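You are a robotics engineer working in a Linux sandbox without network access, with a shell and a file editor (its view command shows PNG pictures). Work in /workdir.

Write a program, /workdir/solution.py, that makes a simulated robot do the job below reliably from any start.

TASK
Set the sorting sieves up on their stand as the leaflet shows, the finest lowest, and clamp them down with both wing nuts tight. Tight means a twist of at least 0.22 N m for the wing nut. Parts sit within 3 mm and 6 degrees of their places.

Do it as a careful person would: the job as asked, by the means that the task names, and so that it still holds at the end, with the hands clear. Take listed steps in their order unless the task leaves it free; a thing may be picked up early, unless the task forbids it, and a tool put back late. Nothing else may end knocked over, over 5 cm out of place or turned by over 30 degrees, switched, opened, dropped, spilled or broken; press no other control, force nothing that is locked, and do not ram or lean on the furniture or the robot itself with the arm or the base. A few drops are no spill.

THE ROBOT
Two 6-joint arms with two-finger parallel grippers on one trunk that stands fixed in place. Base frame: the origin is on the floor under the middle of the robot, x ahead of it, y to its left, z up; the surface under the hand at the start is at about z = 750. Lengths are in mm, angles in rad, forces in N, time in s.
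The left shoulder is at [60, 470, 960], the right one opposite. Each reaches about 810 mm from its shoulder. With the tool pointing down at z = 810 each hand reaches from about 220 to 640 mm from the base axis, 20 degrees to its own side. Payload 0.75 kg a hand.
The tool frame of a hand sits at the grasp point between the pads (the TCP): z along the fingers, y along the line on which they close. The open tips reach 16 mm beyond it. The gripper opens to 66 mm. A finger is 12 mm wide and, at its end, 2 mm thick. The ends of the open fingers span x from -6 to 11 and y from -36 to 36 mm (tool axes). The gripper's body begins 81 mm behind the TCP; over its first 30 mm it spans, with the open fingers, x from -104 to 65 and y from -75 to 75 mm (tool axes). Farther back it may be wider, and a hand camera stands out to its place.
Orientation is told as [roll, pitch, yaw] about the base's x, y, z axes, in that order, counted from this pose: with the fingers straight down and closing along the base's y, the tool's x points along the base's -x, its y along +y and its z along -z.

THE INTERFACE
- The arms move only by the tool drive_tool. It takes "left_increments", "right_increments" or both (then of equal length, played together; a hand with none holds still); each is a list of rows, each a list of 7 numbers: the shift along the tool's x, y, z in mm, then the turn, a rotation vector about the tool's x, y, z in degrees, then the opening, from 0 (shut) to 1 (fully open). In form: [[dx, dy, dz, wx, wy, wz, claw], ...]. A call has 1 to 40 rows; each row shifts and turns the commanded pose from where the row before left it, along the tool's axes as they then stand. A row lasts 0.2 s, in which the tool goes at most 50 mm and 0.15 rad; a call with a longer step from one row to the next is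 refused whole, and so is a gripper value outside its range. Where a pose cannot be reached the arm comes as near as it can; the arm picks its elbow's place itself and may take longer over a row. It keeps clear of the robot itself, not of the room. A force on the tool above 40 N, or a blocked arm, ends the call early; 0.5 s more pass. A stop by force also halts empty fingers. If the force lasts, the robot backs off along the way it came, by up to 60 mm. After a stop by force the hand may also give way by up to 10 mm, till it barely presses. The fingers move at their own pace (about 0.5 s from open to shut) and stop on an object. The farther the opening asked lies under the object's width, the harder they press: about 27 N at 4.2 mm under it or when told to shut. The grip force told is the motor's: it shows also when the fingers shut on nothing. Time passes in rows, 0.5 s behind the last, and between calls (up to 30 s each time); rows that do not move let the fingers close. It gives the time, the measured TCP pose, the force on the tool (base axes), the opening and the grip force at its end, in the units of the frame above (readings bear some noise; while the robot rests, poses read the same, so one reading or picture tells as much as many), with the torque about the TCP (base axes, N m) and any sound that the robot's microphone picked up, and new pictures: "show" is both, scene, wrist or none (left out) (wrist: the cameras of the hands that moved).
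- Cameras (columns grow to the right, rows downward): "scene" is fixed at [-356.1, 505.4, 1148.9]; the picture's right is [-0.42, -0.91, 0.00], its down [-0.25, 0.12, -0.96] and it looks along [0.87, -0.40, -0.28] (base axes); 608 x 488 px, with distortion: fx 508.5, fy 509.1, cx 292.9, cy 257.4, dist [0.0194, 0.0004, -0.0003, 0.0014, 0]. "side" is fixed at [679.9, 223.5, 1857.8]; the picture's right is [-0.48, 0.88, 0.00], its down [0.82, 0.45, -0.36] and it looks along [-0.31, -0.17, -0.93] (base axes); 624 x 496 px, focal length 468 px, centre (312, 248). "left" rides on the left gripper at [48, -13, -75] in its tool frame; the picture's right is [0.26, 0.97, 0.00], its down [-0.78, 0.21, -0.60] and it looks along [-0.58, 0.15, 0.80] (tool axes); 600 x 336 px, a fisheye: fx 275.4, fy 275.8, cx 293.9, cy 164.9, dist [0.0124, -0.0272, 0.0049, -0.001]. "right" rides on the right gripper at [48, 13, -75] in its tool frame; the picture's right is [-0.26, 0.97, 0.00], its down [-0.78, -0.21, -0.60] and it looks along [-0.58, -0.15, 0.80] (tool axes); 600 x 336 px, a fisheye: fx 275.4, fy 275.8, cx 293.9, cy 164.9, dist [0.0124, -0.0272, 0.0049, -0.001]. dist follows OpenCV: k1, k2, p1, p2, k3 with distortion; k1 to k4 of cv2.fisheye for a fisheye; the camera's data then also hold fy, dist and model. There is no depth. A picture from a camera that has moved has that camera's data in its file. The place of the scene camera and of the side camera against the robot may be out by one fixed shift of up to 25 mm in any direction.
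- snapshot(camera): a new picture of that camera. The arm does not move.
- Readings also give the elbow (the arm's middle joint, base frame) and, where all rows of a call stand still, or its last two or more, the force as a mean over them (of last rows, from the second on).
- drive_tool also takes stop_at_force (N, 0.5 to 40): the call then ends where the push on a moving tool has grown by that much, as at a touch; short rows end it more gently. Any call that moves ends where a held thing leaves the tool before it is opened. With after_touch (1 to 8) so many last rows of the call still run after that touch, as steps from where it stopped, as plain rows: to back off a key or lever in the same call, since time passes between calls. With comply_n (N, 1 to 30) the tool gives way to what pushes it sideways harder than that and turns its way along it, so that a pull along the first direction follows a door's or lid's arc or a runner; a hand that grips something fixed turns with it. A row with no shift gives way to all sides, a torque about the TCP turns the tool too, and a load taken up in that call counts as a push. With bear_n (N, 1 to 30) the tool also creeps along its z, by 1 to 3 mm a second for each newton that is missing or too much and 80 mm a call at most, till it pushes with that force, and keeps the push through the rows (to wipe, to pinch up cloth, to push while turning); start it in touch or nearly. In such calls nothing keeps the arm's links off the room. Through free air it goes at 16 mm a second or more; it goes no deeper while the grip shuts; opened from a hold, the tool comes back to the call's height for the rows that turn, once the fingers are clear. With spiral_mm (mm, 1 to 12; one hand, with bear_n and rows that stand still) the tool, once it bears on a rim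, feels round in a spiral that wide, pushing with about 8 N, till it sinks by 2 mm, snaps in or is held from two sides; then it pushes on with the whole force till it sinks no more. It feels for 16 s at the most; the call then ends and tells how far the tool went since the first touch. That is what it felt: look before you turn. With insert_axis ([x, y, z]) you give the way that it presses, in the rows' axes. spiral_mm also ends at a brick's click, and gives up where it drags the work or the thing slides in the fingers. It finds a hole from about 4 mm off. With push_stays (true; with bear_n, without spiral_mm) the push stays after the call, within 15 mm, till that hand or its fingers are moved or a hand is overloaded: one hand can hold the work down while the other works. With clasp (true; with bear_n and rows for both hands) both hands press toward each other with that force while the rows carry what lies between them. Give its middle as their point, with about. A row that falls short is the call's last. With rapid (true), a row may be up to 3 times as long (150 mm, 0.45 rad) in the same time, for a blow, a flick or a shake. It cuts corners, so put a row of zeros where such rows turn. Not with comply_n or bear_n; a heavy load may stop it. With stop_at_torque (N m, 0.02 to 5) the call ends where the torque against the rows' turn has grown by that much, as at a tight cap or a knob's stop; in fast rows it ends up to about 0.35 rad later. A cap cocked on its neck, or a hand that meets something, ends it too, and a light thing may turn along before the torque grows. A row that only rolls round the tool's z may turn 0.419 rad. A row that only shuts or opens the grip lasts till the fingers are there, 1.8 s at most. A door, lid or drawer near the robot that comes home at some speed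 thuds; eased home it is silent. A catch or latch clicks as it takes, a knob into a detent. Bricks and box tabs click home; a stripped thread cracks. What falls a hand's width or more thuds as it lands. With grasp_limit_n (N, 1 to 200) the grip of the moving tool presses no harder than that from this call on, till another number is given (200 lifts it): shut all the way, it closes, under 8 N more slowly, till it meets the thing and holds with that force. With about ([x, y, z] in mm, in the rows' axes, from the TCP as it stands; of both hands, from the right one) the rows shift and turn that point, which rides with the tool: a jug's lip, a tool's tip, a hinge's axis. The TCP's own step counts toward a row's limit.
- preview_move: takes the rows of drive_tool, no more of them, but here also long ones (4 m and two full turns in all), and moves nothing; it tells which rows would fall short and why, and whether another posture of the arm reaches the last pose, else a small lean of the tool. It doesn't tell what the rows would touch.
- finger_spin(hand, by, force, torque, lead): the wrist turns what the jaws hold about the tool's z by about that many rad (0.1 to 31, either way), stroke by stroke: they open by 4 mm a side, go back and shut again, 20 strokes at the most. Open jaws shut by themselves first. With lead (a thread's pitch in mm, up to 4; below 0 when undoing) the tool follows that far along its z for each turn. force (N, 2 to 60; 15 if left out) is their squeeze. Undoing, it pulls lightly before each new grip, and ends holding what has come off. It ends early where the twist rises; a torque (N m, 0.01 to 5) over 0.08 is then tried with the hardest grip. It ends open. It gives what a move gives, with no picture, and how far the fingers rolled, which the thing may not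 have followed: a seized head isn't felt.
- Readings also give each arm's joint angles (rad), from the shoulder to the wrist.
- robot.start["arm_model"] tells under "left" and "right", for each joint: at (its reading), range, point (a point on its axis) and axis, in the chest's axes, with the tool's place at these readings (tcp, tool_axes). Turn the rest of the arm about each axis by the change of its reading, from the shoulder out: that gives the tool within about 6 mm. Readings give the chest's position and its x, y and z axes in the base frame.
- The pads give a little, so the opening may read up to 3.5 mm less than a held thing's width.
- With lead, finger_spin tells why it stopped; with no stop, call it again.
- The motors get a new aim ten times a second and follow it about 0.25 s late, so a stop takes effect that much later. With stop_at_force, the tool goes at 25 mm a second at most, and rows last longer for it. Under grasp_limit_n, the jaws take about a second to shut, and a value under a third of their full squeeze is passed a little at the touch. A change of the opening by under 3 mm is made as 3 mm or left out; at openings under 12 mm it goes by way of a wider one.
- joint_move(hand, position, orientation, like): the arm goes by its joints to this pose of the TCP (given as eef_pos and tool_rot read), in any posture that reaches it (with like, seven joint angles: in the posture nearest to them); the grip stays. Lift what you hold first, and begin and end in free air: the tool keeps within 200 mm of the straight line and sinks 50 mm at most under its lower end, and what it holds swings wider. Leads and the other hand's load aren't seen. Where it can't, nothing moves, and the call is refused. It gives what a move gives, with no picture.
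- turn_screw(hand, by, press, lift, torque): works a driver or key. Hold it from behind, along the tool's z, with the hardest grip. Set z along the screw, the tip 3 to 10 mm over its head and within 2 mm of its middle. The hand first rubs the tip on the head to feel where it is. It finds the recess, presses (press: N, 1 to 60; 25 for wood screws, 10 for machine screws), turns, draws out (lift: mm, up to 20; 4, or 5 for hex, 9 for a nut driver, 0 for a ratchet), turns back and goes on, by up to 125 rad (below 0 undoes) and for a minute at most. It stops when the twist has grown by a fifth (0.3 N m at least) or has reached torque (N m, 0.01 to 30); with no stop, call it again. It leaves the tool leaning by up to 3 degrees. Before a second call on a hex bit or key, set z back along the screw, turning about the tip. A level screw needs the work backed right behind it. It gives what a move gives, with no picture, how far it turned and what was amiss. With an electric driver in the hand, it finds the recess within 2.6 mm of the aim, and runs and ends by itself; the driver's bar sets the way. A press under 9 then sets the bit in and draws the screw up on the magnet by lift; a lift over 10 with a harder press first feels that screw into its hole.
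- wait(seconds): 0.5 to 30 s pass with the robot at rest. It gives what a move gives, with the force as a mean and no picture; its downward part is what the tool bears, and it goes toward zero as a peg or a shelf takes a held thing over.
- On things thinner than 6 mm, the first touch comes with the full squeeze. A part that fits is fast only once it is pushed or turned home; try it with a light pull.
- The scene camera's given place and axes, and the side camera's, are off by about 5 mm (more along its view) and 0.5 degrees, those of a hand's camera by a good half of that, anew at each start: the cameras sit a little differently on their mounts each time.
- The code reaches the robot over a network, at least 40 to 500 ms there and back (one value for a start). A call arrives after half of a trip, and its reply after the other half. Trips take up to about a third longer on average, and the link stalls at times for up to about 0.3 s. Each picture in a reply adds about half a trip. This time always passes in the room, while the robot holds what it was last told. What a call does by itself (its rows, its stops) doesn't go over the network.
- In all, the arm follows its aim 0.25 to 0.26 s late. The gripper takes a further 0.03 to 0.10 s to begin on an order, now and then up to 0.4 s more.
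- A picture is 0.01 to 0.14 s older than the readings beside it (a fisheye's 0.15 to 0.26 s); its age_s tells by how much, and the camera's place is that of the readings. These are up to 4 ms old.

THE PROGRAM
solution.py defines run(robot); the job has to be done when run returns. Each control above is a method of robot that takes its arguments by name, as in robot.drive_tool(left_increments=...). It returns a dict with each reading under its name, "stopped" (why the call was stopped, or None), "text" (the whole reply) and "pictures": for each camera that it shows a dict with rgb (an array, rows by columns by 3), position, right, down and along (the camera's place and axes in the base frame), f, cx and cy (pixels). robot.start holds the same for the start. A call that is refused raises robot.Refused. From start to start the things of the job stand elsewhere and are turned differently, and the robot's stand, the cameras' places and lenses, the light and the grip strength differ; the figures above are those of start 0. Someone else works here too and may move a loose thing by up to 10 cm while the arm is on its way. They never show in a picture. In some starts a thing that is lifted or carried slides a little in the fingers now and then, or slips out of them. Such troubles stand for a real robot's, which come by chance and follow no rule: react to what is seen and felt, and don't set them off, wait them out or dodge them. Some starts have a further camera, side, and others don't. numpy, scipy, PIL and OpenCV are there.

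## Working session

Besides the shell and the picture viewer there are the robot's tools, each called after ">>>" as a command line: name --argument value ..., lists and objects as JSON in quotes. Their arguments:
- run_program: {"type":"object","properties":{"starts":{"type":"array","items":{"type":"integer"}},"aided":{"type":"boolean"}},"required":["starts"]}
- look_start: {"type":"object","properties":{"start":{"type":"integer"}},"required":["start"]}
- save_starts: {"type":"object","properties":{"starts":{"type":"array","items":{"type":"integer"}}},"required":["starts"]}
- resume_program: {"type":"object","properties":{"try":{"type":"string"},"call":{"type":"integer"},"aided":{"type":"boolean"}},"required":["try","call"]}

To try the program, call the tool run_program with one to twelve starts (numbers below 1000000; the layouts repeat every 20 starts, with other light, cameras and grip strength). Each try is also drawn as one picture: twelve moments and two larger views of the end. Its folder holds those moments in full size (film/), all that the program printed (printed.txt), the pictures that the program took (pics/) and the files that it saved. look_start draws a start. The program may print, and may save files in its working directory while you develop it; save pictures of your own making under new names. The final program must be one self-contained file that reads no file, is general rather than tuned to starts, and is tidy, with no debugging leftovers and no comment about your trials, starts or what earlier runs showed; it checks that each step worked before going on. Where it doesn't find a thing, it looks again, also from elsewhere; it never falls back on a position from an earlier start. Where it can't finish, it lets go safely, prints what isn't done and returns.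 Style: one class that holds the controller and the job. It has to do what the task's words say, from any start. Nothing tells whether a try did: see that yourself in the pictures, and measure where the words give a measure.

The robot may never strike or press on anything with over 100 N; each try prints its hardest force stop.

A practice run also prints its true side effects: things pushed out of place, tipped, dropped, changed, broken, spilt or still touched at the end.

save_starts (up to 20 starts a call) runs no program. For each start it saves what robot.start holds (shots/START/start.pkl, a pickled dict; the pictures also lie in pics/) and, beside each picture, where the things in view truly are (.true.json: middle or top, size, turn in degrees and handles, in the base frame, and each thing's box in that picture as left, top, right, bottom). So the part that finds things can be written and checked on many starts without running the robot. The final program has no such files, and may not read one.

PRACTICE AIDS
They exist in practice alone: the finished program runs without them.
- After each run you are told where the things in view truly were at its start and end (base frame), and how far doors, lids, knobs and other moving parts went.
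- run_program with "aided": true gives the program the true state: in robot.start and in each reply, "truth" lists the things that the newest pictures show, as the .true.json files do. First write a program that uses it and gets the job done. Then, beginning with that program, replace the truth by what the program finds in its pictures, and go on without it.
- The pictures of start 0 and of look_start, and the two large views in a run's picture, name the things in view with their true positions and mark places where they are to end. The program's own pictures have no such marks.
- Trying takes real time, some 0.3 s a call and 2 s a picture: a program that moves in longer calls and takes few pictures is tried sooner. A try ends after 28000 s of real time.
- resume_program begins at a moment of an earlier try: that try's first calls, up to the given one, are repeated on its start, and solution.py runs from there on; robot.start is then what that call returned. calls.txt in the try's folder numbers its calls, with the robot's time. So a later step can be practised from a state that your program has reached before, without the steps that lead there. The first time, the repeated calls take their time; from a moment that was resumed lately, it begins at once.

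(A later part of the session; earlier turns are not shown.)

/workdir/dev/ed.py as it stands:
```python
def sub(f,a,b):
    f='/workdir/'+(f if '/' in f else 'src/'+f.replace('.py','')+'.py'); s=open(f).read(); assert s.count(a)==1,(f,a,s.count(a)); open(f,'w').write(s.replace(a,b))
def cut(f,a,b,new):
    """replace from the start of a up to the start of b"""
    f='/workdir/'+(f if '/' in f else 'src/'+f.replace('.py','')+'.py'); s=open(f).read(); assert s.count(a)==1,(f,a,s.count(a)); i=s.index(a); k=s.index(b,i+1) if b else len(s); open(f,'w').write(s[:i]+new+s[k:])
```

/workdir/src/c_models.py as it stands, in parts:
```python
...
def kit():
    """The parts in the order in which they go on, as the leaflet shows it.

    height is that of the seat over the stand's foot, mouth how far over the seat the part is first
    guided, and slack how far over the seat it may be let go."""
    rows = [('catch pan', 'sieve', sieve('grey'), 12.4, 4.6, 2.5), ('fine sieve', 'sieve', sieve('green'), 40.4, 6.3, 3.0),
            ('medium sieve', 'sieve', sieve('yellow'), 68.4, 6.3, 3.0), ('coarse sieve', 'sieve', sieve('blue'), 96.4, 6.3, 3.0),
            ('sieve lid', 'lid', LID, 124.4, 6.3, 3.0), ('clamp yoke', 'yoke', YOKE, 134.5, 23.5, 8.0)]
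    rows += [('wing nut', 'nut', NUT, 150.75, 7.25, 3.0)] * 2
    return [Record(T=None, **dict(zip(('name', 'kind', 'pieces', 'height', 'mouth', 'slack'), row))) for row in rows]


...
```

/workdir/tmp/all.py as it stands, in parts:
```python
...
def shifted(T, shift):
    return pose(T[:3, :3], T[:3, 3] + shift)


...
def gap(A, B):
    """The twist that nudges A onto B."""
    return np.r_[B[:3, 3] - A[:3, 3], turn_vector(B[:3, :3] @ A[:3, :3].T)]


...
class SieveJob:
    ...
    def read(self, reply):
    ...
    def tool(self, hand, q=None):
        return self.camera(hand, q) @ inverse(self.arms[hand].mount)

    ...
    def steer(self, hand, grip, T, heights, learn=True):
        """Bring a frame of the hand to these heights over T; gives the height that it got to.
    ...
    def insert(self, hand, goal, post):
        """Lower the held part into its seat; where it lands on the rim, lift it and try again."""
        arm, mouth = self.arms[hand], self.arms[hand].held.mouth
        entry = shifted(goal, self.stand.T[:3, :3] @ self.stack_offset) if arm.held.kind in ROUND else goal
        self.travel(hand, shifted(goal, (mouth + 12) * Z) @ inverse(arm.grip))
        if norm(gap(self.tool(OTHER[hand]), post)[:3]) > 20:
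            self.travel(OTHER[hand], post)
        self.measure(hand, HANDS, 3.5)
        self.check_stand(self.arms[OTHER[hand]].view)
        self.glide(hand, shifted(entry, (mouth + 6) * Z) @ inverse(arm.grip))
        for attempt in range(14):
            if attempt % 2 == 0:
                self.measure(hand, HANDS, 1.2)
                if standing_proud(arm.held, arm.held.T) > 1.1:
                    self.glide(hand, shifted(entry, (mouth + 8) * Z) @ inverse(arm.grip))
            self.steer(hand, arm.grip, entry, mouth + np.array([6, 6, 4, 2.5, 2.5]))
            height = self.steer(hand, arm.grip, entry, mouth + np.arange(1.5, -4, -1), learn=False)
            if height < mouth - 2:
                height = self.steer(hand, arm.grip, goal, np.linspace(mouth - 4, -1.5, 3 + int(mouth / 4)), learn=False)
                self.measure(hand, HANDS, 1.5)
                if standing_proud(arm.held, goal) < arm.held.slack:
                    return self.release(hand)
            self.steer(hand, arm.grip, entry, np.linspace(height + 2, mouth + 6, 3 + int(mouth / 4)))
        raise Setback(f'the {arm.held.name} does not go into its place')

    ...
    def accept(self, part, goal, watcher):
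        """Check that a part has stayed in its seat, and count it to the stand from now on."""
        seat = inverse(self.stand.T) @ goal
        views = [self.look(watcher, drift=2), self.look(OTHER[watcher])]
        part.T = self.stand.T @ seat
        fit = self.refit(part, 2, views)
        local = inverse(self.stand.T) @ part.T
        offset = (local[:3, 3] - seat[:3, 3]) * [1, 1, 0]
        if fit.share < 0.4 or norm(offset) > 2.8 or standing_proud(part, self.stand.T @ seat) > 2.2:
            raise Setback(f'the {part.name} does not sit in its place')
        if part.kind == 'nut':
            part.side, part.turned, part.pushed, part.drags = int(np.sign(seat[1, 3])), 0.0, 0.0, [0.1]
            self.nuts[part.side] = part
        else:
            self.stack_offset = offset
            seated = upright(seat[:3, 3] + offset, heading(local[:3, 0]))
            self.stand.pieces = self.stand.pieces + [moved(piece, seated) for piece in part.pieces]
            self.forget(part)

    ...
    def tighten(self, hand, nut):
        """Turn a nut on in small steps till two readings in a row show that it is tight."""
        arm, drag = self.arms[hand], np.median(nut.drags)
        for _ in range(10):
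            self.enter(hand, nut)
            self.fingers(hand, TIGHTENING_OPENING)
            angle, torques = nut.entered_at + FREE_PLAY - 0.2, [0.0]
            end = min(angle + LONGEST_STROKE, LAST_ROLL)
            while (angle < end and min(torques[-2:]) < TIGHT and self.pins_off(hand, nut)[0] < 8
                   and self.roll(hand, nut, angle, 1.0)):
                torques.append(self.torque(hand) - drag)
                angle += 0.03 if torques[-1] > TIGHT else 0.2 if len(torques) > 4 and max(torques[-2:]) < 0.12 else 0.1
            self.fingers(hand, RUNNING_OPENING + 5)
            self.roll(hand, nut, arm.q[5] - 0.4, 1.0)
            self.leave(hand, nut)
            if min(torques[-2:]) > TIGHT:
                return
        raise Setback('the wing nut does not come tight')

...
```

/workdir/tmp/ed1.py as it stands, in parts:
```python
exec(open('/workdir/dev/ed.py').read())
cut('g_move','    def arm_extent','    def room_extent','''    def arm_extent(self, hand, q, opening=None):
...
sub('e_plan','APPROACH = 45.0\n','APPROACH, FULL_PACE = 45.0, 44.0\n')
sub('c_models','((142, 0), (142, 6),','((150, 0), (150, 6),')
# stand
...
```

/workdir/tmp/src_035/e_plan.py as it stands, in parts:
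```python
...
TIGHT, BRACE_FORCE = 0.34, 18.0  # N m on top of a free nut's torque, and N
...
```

```bash
cd /workdir; cat dev/tries.py; python3 dev/tries.py 035 | cut -c1-200; sed -n 1,200p dev/full.py | head -120
```

```text
import sys,glob,re
for d in sorted(glob.glob(f'/workdir/runs/{sys.argv[1]}_start*'),key=lambda d:int(d.split('start')[-1])):
    out=[]; n=0; lean=''
    for l in open(d+'/printed.txt'):
        if l.startswith('PICK'): n=0; m=re.search(r'eff (\S+) lean (\S+) (\S+)',l); lean='%.0f'%float(m[3]); eff=float(m[1])
        if re.match(r'  steer (7.1|8.8|26.0|9.8) ',l): n+=1
        if l.startswith('SETDOWN'): out.append('r')
        if l.startswith('ACCEPT') or 'does not go' in l: out.append(f"{l.split()[1][:4] if l[0]=='A' else 'FAIL'}:{n}({lean},{eff:.1f})")
    print(d.split('start')[-1],' '.join(out))
57 catc:1(0,0.7) fine:1(40,1.2) medi:2(10,0.4) coar:2(30,0.9) siev:2(40,1.1) clam:3(10,1.4) r wing:1(50,2.0) r wing:6(30,0.6)
62 catc:1(30,1.1) fine:1(40,1.1) medi:1(10,0.7) coar:5(30,0.7) siev:2(30,0.9) clam:2(20,1.7) r r wing:7(20,0.5) r wing:6(30,0.8)
64 catc:2(50,2.0) fine:1(40,1.3) medi:1(40,1.4) coar:2(30,0.9) siev:2(40,1.1) clam:6(40,2.1) r wing:4(30,0.8) r wing:1(40,1.1)
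65 catc:1(0,0.7) fine:2(20,1.1) medi:1(10,0.4) coar:2(30,1.0) siev:7(40,1.1) clam:2(10,1.4) r wing:2(50,1.7) r wing:2(10,0.4)
66 catc:2(30,1.1) fine:3(40,1.2) medi:1(20,0.5) coar:1(40,1.2)
67 catc:1(30,1.1) fine:1(30,1.2) medi:1(20,0.5) coar:1(40,1.2) siev:1(40,1.4) clam:1(30,1.6) r r wing:1(20,0.5) r wing:3(30,0.8)
70 catc:2(40,1.4) fine:1(30,1.2) medi:3(40,1.1) coar:3(20,0.6) siev:1(30,1.3) clam:3(30,1.6) r r wing:1(20,0.6) r wing:3(30,0.7)
73 catc:1(0,0.7) fine:3(0,0.3) medi:2(10,0.3) coar:8(40,1.1) siev:2(40,1.2) clam:1(10,1.3) wing:1(40,1.6) r wing:3(20,0.5)
74 catc:3(50,2.2) fine:2(40,1.2) medi:1(40,1.5) coar:1(30,1.0) siev:1(40,1.1) r clam:3(50,2.8) r r wing:3(30,0.9) r r wing:2(40,1.1)
76 catc:2(40,1.0) fine:1(40,1.4) medi:1(20,0.6) coar:1(20,0.6) siev:1(50,2.6) clam:7(30,1.7) r wing:2(20,0.5) FAIL:14(30,0.8) wing:4(30,0.8)
81 r catc:2(30,1.3) fine:3(30,1.1) medi:2(40,1.6) coar:1(30,0.7) siev:1(30,0.8) clam:1(30,2.0) r wing:2(40,1.3) r wing:1(40,1.4)
88 
class FullJob(DevJob):
    def locate(s, view, *a, **k):
        T0=s.camera(view.hand,view.q); v=SieveJob.locate(s,view,*a,**k); who=sys._getframe(1).f_code.co_name
        if who=='look': who=sys._getframe(2).f_code.co_name; s.keep(v,who); print(f'   look#{s.nview} c{s.robot.n} t{s.reply["t"]:.0f} {view.hand} {who} {v.fit.share:.2f}/{v.fit.count}',(gap(T0,v.T)*MM).round(1))
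        return v
    look=SieveJob.look
    def take_stock(s, views):
        try: super().take_stock(views)
        finally:
            for v in views: s.keep(v,'survey')
            print(f'STOCK #{s.nview-9}-{s.nview} c{s.robot.n} t{s.reply["t"]:.0f}',' '.join(f'{v.fit.share:.2f}/{v.fit.count}' for v in views),'board',s.board.T[:2,3].round(1),s.true('board'))
            for p in s.things[1:]:
                if p.kind!='spot': print('   ',p.name,p.T[:3,3].round(1),tilt_of(p.T),'%.2f/%d'%agreement([(v,p) for v in views],s.things),s.near_true(p))
            print('    spots',[x[:2].round() for x in s.spots[:4]],s.true('wing nut'))
    def persist(s, step, *d):
        s.checkpoint(str(s.robot.n)); print('STEP',step.__name__,[getattr(x,'name',x) for x in d],f't{s.reply["t"]:.0f}')
        def wrapped(*d):
            try: return step(*d)
            except Setback: print('  at',[f.name for f in traceback.extract_tb(sys.exc_info()[2])][1:],f'c{s.robot.n} t{s.reply["t"]:.0f}'); s.checkpoint(f'{s.robot.n}_fail'); raise
        return super().persist(step if step==s.first_survey else wrapped,*d)
    def accept(s, part, *a):
        super().accept(part,*a); print('ACCEPT',part.name,s.stack_offset,s.near_true(part))
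    def set_down(s, hand, T):
        p=s.arms[hand].held; super().set_down(hand,T); print('SETDOWN',p.name,s.near_true(p))
    def turning_posture(s, nut):
        h,q=super().turning_posture(nut); print('TURN',nut.side,h,'lean',180-tilt_of(s.tool(h,q)),'q2 %.2f'%q[2]); return h,q
    def place_stand(s, T):
        super().place_stand(T); print('  STAND',sys._getframe(1).f_code.co_name,(s.stand.T-s.board.T)[:2,3].round(1),round(heading(s.stand.T[:3,0])/DEG,1),[t[:3] for t in s.true('stand')+s.true('board')],[a.force.round() for a in s.arms.values()])
    def see_wings(s, hand, nut):
        t0,p=nut.turned,nut.pushed; super().see_wings(hand,nut)
        print(f'  WINGS pushed {p/DEG:.0f} went {(nut.turned-t0)/DEG:.0f} total {nut.turned/math.tau:.2f}','%.2f/%d'%agreement([(s.arms[hand].view,nut)],s.things),'yaw',round(heading(nut.T[:3,0])/DEG),s.near_true(nut),'off',(carry(inverse(s.stand.T),nut.T[:3,3])[:2]-[0,58*nut.side]).round(1),'dq',(s.arms[hand].q-nut.posture)[[0,2]].round(3))
    def pins_to(s, hand, nut, heights, **k):
        super().pins_to(hand,nut,heights,**k); print('  pins',round(heights[-1]),(carry(s.tool(hand),PINS)-nut.T[:3,3]).round(1),s.arms[hand].force.round())
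    def roll(s, hand, nut, to, limit):
        r=super().roll(hand,nut,to,limit); a=s.arms[hand]
        print(f'  roll {to:.2f} {a.q[5]:.2f} M {s.torque(hand):.2f} w {a.opening} g {s.reply[hand+"_grasp_force"]}',(carry(s.tool(hand),PINS)-nut.T[:3,3]).round(1),'' if r else 'STOP',[t[1] for t in s.near_true(nut)]); return r
    def press(s, hand):
        super().press(hand); s.tell(hand,'  press')
    def play(s, *a, **k):
        r=super().play(*a,**k)
        if r: print('  stopped:',r)
        return r
def run(robot):
    try: j=FullJob(Counted(robot)); j.work(); print('END',j.robot.n,j.reply['t'])
    except Exception: traceback.print_exc(file=sys.stdout); j.checkpoint('crash')
    print(' '*3000)
```

```bash
cd /workdir; grep -n "def steer" -A8 dev/*.py | cut -c1-260 | head -20; awk '/PICK/{n++} n>=9' runs/035_start76/printed.txt | grep -E "steer|MEAS|meas|PICK|Setback" | sed -n 8,60p | cut -c1-150
```

```text
dev/harness.py:36:    def steer(s, hand, grip, T, heights, **k):
dev/harness.py-37-        r=super().steer(hand,grip,T,heights,**k); print('  steer',round(heights[-1],1),(gap(T,s.tool(hand)@grip)*MM).round(1),s.arms[hand].force.round()); return r
dev/harness.py-38-    def fingers(s, hand, *a, **k):
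dev/harness.py-39-        super().fingers(hand,*a,**k); print('  fingers',a,s.arms[hand].opening,s.reply[hand+'_grasp_force'])
dev/harness.py-40-    def pick(s, part, move):
dev/harness.py-41-        print('PICK',part.name,move.hand,'eff %.2f'%move.effort,'lean',180-tilt_of(move.start@move.grasp),180-tilt_of(move.goal@move.grasp),'to',move.goal[:3,3].round(),tilt_of(move.goal)); super().pick(part,move); print('  picked',s.near_tru
dev/harness.py-42-    def find_nut(s, nut, *a):
dev/harness.py-43-        f=super().find_nut(nut,*a); print('  NUT %.2f/%d'%agreement([(v,nut) for v in a[1]],s.things),carry(nut.T,NUT_MIDDLE).round(1),round(heading(nut.T[:3,0])/DEG),nut.T[2,:3],s.near_true(nut)); return f
dev/harness.py-44-    def true(s, name):
  refit measure [-0.1  0.1 -0.2 -5.  -7.4 -5.9] 0.87/129 [ 579.6 -180.8  922.3] 0.8 [([575, -178, 931], 122, 2, [921, 941])]
  steer 9.8 [ -0.3   0.3   8.5  -6.8  -0.9 -19.5] [-8. -4. -0.]
  steer 3.8 [  1.    0.8   7.8  -4.2  -5.1 -21.3] [-2. -2.  5.]
  steer 13.2 [ -0.1  -0.2  12.2  -3.6  -2.5 -26. ] [ 8.  4. -3.]
  steer 9.8 [ -0.2   0.2  10.7  -6.4  -1.6 -16.7] [-7. -3.  2.]
  steer 3.8 [  0.5  -0.2   5.1 -10.1   4.4 -15.6] [-7. -3.  1.]
  steer -1.5 [ -0.   -0.6   0.6 -10.1  13.   -9.8] [-9. -4.  2.]
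   look#118 c304 t609 left measure 0.81/754 [ 0.1 -0.1  0.  -0.2  0.4 -0.1]
   look#119 c305 t609 right measure 0.69/379 [ 0.2 -0.   0.2 -0.2  0.6  0.4]
  refit measure [  0.1  -0.5   0.2 -26.6 -19.1   7. ] 0.83/128 [ 579.4 -181.2  910.5] 2.1 [([575, -178, 919], 123, 0, [910, 928])]
PICK wing nut right eff 0.85 lean 30.0 30.0 to [579. -64. 910.] 0.0
  steer 0 [ -0.7   0.1  -0.6   0.7   6.5 -20. ] [-3. -0.  3.]
   look#137 c346 t724 left measure 0.77/690 [ 0.2 -0.2  0.  -0.1  1.  -1.4]
   look#138 c347 t724 right measure 0.79/203 [ 1.3 -0.6 -0.1  1.1  3.2  1.3]
  refit measure [  1.1   0.7  -1.5 100.9  18.5 -15.7] 0.87/176 [582.2 -62.6 932.2] 6.3 [([577, -60, 942], -30, 4, [932, 952])]
   look#139 c349 t727 left measure 0.76/661 [ 0.2 -0.1 -0.   0.1 -0.1 -0.1]
   look#140 c350 t727 right measure 0.76/227 [ 0.2 -0.1 -0.1 -0.2  1.3 -0.4]
  refit measure [ 0.   0.1  0.7 -2.7 -3.3  3.2] 0.84/176 [578.8 -63.2 926.2] 0.5 [([573, -60, 936], -30, 4, [925, 946])]
  steer 9.8 [ 1.5  0.1 10.4 -0.3 -9.2 -9. ] [-10.  -6.  -1.]
  steer 3.8 [ 1.1  0.3  6.4 -5.4 -3.4 -2.8] [-5. -5.  3.]
  steer 13.2 [  0.2  -0.4   9.8  -4.8   1.3 -11.9] [14. 10.  0.]
  steer 9.8 [ 0.3  1.   9.5  0.4 -3.5 -5.5] [4. 3. 2.]
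  steer 3.8 [ 1.   0.5  6.9 -1.8 -3.4 -8.8] [-4. -4.  4.]
  steer 13.2 [ -1.2  -1.8   7.9 -10.5   7.4 -15.6] [ 3.  1. -4.]
   look#141 c357 t739 left measure 0.76/631 [ 0.2 -0.  -0.1  0.2 -0.2  0.2]
   look#142 c358 t739 right measure 0.76/219 [ 0.1 -0.1  0.1  0.7  0.8 -0.2]
  refit measure [0.  0.1 0.2 4.7 3.8 0. ] 0.88/178 [578.1 -65.7 917.9] 0.7 [([573, -62, 928], -31, 4, [917, 939])]
  steer 9.8 [ 1.3  1.4 11.3  7.3 -7.8 -1.4] [2. 2. 3.]
  steer 3.8 [ 0.8  0.1  6.4 -4.3  0.4  3.3] [-6. -4.  3.]
  steer 13.2 [-1.  -0.8 11.1 -3.5  5.9 -3.4] [ 2.  2. -3.]
  steer 9.8 [ 1.3  1.5 13.1  5.5 -6.9  0.3] [1. 2. 2.]
  steer 3.8 [ 0.7  0.9  6.7 -6.2  5.4  4.6] [-12.  -8.   1.]
  steer 13.2 [ 0.2 -0.5 13.  -5.7  6.1 -2.4] [12.  9. -1.]
   look#143 c365 t751 left measure 0.76/663 [-0.  -0.   0.   0.   0.7 -0.8]
   look#144 c366 t751 right measure 0.78/227 [-0.1  0.   0.   0.4  0.1 -0.2]
  refit measure [-0.1  0.2  0.1  6.5  8.7 -2. ] 0.83/168 [579.4 -64.4 922.9] 0.9 [([574, -61, 933], -30, 4, [922, 943])]
  steer 9.8 [-1.   0.3  7.8 -9.9 15.5 24.4] [-13. -10.  -2.]
  steer 3.8 [ 1.5  0.9  7.  -7.7  4.3 24.4] [2. 2. 5.]
  steer 13.2 [ 0.8 -0.2 15.7 -4.   6.4  9.6] [11.  7. -1.]
  steer 9.8 [ -0.1  -0.2  10.6 -11.4   8.2  24.8] [-10.  -6.  -1.]
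  steer 3.8 [ 1.   1.3  6.3 -7.4  9.2 20.4] [4. 3. 6.]
  steer 13.2 [ -0.2  -1.   13.5 -10.9  13.   14.6] [ 8.  5. -3.]
   look#145 c373 t763 left measure 0.77/667 [ 0.1 -0.   0.   0.   0.4 -0.1]
   look#146 c374 t763 right measure 0.79/230 [ 0.1  0.  -0.1 -0.1 -0.6 -0.4]
  refit measure [-0.1  0.2  0.1 -3.1 10.1  0.3] 0.82/169 [579.1 -64.9 923.3] 1.5 [([574, -62, 933], -29, 6, [922, 944])]
  steer 9.8 [  0.    0.7   9.7 -14.2  19.2  30.5] [-11.  -7.  -1.]
  steer 3.8 [  1.4   1.5   7.2 -15.3  14.7  29.5] [-2. -2.  2.]
  steer 13.2 [  0.6   0.1  15.9 -13.3  15.7  19.8] [11.  8. -0.]
  steer 9.8 [  0.8   0.4   9.5 -16.1  17.1  23.2] [-7. -6. -1.]
  steer 3.8 [  0.9   1.    6.2 -18.6  21.4  30.4] [-10.  -7.   0.]
  steer 13.2 [ -0.2  -0.5  11.9 -22.1  25.3  23.6] [ 1.  1. -4.]
   look#147 c381 t775 left measure 0.76/668 [ 0.  -0.1  0.2 -0.6 -0.  -0.3]
   look#148 c382 t775 right measure 0.77/232 [ 0.2 -0.1 -0.   0.1  0.5  0.6]
```

```bash
cd /workdir; cat > tmp/t_auto.py <<'E'
import glob,re,numpy as np
seqs=[]
for d in sorted(glob.glob('/workdir/runs/03[45]_start*')):
    cur=[];kind=None
    for l in open(d+'/printed.txt'):
        if l.startswith('PICK'):
            if len(cur)>1: seqs.append((kind,np.array(cur)))
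            cur=[];kind=l.split()[1]
        m=re.match(r'  steer (1.1|2.8|20.0|3.8) \[(.*?)\]',l)
        if m: cur.append([float(x) for x in m[2].split()][:3]+[float(m[1])])
    if len(cur)>1: seqs.append((kind,np.array(cur)))
for sel in ('wing','clamp','other'):
    S=[s for k,s in seqs if (k==sel or sel=='other' and k not in('wing','clamp'))]
    for g in (0,0.3,0.5,0.7,1):
        e=[]
        for s in S:
            lead=np.zeros(2)
            for i,r in enumerate(s):
                m=r[:2]+lead
                if i and r[2]>r[3]+1.5: e.append(m@m)
                lead=np.clip(lead-g*m,-1.5,1.5)
        print(sel,g,len(e),np.sqrt(np.mean(e)).round(2))
E
python3 tmp/t_auto.py
```

```text
wing 0 71 1.47
wing 0.3 71 0.96
wing 0.5 71 0.89
wing 0.7 71 0.88
wing 1 71 0.91
clamp 0 16 1.55
clamp 0.3 16 0.84
clamp 0.5 16 0.7
clamp 0.7 16 0.71
clamp 1 16 0.77
other 0 48 1.57
other 0.3 48 1.1
other 0.5 48 1.0
other 0.7 48 0.97
other 1 48 0.98
```

```bash
cd /workdir; python3 - <<'E'
exec(open('/workdir/dev/ed.py').read())
sub('i_job','''        """Lower the held part into its seat; where it lands on the rim, lift it and try again."""
        arm, mouth = self.arms[hand], self.arms[hand].held.mouth
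''','''        """Lower the held part into its seat; where it lands on the rim, lift it and aim off against the miss."""
        arm, mouth, lead = self.arms[hand], self.arms[hand].held.mouth, np.zeros(3)
''')
sub('i_job','''            self.steer(hand, arm.grip, entry, mouth + np.array([6, 6, 4, 2.5, 2.5]))
            height = self.steer(hand, arm.grip, entry, mouth + np.arange(1.5, -4, -1), learn=False)
''','''            self.steer(hand, arm.grip, entry, mouth + np.array([6, 6, 4, 2.5, 2.5]))
            height = self.steer(hand, arm.grip, shifted(entry, lead), mouth + np.arange(1.5, -4, -1), learn=False)
            lead[:2] = np.clip(lead[:2] - gap(entry, self.tool(hand) @ arm.grip)[:2] / 2, -1.5, 1.5)
''')
sub('c_models',"NUT, 150.75, 7.25, 3.0)]","NUT, 150.75, 7.25, 4.0)]")
sub('k_clamp','''        arm, drag = self.arms[hand], np.median(nut.drags)
''','''        arm, drag, step = self.arms[hand], np.median(nut.drags), 0.05 if nut.tight else 0.1
''')
sub('k_clamp','''angle += 0.03 if torques[-1] > TIGHT else 0.2 if len(torques) > 4 and max(torques[-2:]) < 0.12 else 0.1''',
'''angle += 0.03 if torques[-1] > TIGHT else 2 * step if len(torques) > 4 and max(torques[-2:]) < 0.12 else step''')
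sub('k_clamp','''            if min(torques[-2:]) > TIGHT:
                return
''','''            nut.tight = min(torques[-2:]) > TIGHT
            if nut.tight:
                return
''')
sub('i_job','''            part.side, part.turned, part.pushed, part.drags = int(np.sign(seat[1, 3])), 0.0, 0.0, [0.1]
''','''            part.side = int(np.sign(seat[1, 3]))
            part.turned, part.pushed, part.drags, part.tight = 0.0, 0.0, [0.1], False
''')
E
grep -n "def standing_proud" -A8 src/*.py | cut -d- -f2- | cut -c1-160; grep -n "TIGHT\b.*=\|SNUG_TURNS.*=" src/e_plan.py; cat dev/dry.sh; (SEED=11 bash dev/dry.sh > tmp/dry11.txt 2>&1; tail -25 tmp/dry11.txt | cut -c1-200)
```

```text
src/e_plan.py:143:def standing_proud(part, seat):
144-    """How far the highest point of a part's foot stands over its seat."""
145-    radius = max(norm(corner[:2]) for corner in part.pieces[0].corners)
146-    return part.T[2, 3] - seat[2, 3] + min(radius, SIEVE_RADIUS) * norm(part.T[:2, 2])
147-
148-
11:SNUG_TURNS = 5.75  # just short of the yoke, which one nut alone would only tip
12:TIGHT, BRACE_FORCE = 0.34, 18.0  # N m on top of a free nut's torque, and N
cd /workdir; (python3 dev/fake.py "${1:-[1,4,5,7,8,12,13,14,16,17]}" > tmp/f1.txt 2>&1 & python3 dev/fake.py "${2:-[0,2,3,6,9,10,11,15,18,19]}" > tmp/f2.txt 2>&1; wait); cat tmp/f1.txt tmp/f2.txt | grep -v calls | sed 's/Done: the sieves.*/ DONE/; s/: the [a-z]* [a-z]* is not on.*//' | cut -c1-260
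1: cap:r1.8 cap:l1.3 fis:l1.1 mes:l1.6 cos:l0.7 sil:l0.9 cly:l2.1 win:r1.9 win:l1.0 win:r1.0 win:r1.5 r44 r40 slid [-110.   -0.] Tl18/0.86 r52 Tl7/1.16 r32 Tl18/0.88 r56 Tl6/1.15 r32 r44 r48 slid [110
4: cap:r2.0 fis:l1.3 mes:l1.4 cos:l0.9 sil:l1.1 cly:l2.1 win:l1.1 win:l0.8 win:r2.6 win:r1.2 r44 r40 slid [-110.   -0.] Tr17/0.87 r36 Tl11/1.03 r32 Tr17/0.88 r36 Tl11/1.05 r32 r44 r44 slid [110.  -0.]
5: cap:r0.6 fis:r1.1 mes:r0.4 cos:l0.9 sil:l1.1 cly:r1.4 win:l2.0 win:l0.8 win:l0.8 win:r1.3 win:r0.4 r44 r44 slid [-60.  -0.] Tr4/1.20 r36 Tr16/0.91 r52 Tr4/1.21 r36 Tr16/0.93 r52 r40 r44 slid [42.  
7: cap:r1.1 fis:r1.3 mes:r0.5 cos:l1.2 sil:l1.4 cly:r1.5 win:r1.9 win:r1.0 win:r2.2 win:r0.8 r44 r44 slid [-110.   -0.] Tr14/0.94 r52 Tr4/1.28 r36 Tr14/0.96 r52 Tr4/1.29 r32 r44 r44 slid [110.  -0.] D
8: cap:r1.7 fis:l1.7 mes:r1.1 cos:l1.2 sil:l1.4 cly:r2.2 win:r2.5 win:r0.8 win:r1.3 win:r1.5 r44 r48 slid [-110.   -0.] Tl16/0.90 r36 Tr12/1.01 r32 Tl16/0.92 r32 Tr12/1.02 r32 r44 r44 slid [110.   0.]
12: cap:r1.1 fis:l1.1 mes:r0.6 cos:l0.7 sil:l0.9 cly:r1.5 win:r2.4 win:r1.0 win:r0.5 win:r1.9 win:r0.9 Tl17/0.87 r36 Tr13/0.98 r36 Tl17/0.89 r32 Tr13/1.00 r32 DONE
13: cap:r0.7 fis:r0.3 mes:r0.3 cos:l1.1 sil:l1.2 cly:r1.3 win:r1.6 win:r0.9 win:r0.5 Tr10/1.07 r48 Tr4/1.42 r32 Tr10/1.09 r52 Tr4/1.43 r32 DONE
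14: cap:r2.2 fis:l1.2 mes:r1.5 cos:l0.9 sil:l1.1 cly:r3.9 cly:r3.0 win:l1.7 win:l0.8 win:r2.1 win:r1.0 r44 r40 slid [-110.   -0.] Tr17/0.87 r36 Tl11/1.03 r32 Tr17/0.88 r36 Tl11/1.05 r32 r44 r44 slid [
16: cap:r1.1 fis:r1.4 mes:r0.6 cos:r0.6 sil:r2.7 cly:r1.6 win:r0.5 win:r0.6 win:r0.9 r48 r40 slid [-105.   -0.] Tr14/0.95 r52 Tr4/1.22 r36 Tr14/0.97 r52 Tr4/1.23 r32 r52 r44 slid [105.  -0.] DONE
17: cap:r0.8 fis:r1.2 mes:r0.4 cos:l1.0 sil:l1.1 cly:r1.4 win:r12.4 win:r0.9 win:r0.8 win:r0.6 win:r0.6 r44 r44 slid [-60.  -0.] Tr16/0.91 r52 Tr4/1.20 r32 Tr16/0.93 r52 Tr4/1.21 r32 r40 r44 slid [42.
0: cap:r1.1 fis:l1.2 mes:r0.5 cos:l0.7 sil:l0.9 cly:r1.5 win:r2.3 win:r1.0 win:r2.0 win:r0.8 Tl17/0.87 r36 Tr13/0.98 r36 Tl17/0.89 r36 Tr13/1.00 r32 DONE
2: cap:r1.1 fis:l1.1 mes:r0.6 cos:l0.7 sil:l0.9 cly:r1.6 win:r4.1 win:r0.9 win:r0.5 win:r0.7 win:r0.8 Tl17/0.87 r36 Tr13/0.98 r36 Tl17/0.89 r32 Tr13/1.00 r32 DONE
3: cap:r1.5 fis:l1.2 mes:l1.0 cos:l0.7 sil:l0.8 cly:l1.7 win:r2.6 win:r0.8 win:l1.2 win:l0.7 r44 r40 slid [-90.  -0.] Tl8/1.10 r36 Tr14/0.94 r36 Tl8/1.12 r32 Tr14/0.96 r36 r40 r44 slid [90.  0.] DONE
6: cap:r1.1 fis:r1.2 mes:r0.5 cos:l1.2 sil:l1.4 cly:r1.5 win:r1.6 win:r0.5 win:r1.7 win:r0.8 r44 r44 slid [-110.   -0.] Tr14/0.94 r52 Tr4/1.28 r36 Tr14/0.96 r52 Tr4/1.29 r32 r44 r44 slid [110.  -0.] D
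9: cap:r1.1 fis:l1.2 mes:r0.5 cos:l0.7 sil:l0.9 cly:r1.5 win:l2.4 win:l0.9 win:l0.6 win:r2.2 win:r0.4 Tr13/0.98 r36 Tl17/0.87 r32 Tr13/1.00 r36 Tl17/0.89 r32 DONE
10: cap:r1.5 fis:l1.2 mes:r1.1 cos:l0.6 sil:l0.9 cly:l1.6 win:l1.7 win:l0.6 win:r1.1 win:r0.7 r44 r40 slid [-90.  -0.] Tr14/0.94 r36 Tl8/1.10 r32 Tr14/0.96 r36 Tl8/1.12 r32 r40 r44 slid [90.  0.] DONE
11: cap:r1.1 fis:l1.1 mes:r0.5 cos:l0.7 sil:l0.9 cly:r1.5 win:l3.3 win:l1.0 win:l0.6 win:r0.6 win:r0.5 Tr13/0.98 r36 Tl17/0.87 r32 Tr13/1.00 r36 Tl17/0.89 r32 DONE
15: cap:r1.1 fis:l1.1 mes:r0.6 cos:l0.7 sil:l0.9 cly:r1.5 win:r2.4 win:r0.8 win:r0.5 win:r0.6 win:r0.8 Tl17/0.87 r36 Tr13/0.98 r36 Tl17/0.89 r32 Tr13/1.00 r32 DONE
18: cap:r1.1 fis:l1.1 mes:r0.5 cos:l0.7 sil:l0.9 cly:r1.7 win:r1.2 win:r1.0 win:r2.0 win:r0.8 Tl17/0.87 r36 Tr13/0.98 r36 Tl17/0.89 r36 Tr13/1.00 r32 DONE
19: cap:r1.1 fis:l1.2 mes:r0.5 cos:l0.7 sil:l0.9 cly:r1.5 win:r1.1 win:r1.5 win:r0.9 Tl17/0.87 r36 Tr13/0.98 r36 Tl17/0.89 r36 Tr13/1.00 r32 DONE
```

```bash
cd /workdir; cat src/*.py > solution.py; python3 -c "import solution; print('ok')"; rm -rf tmp/src_036; cp -r src tmp/src_036
```

```text
ok
```

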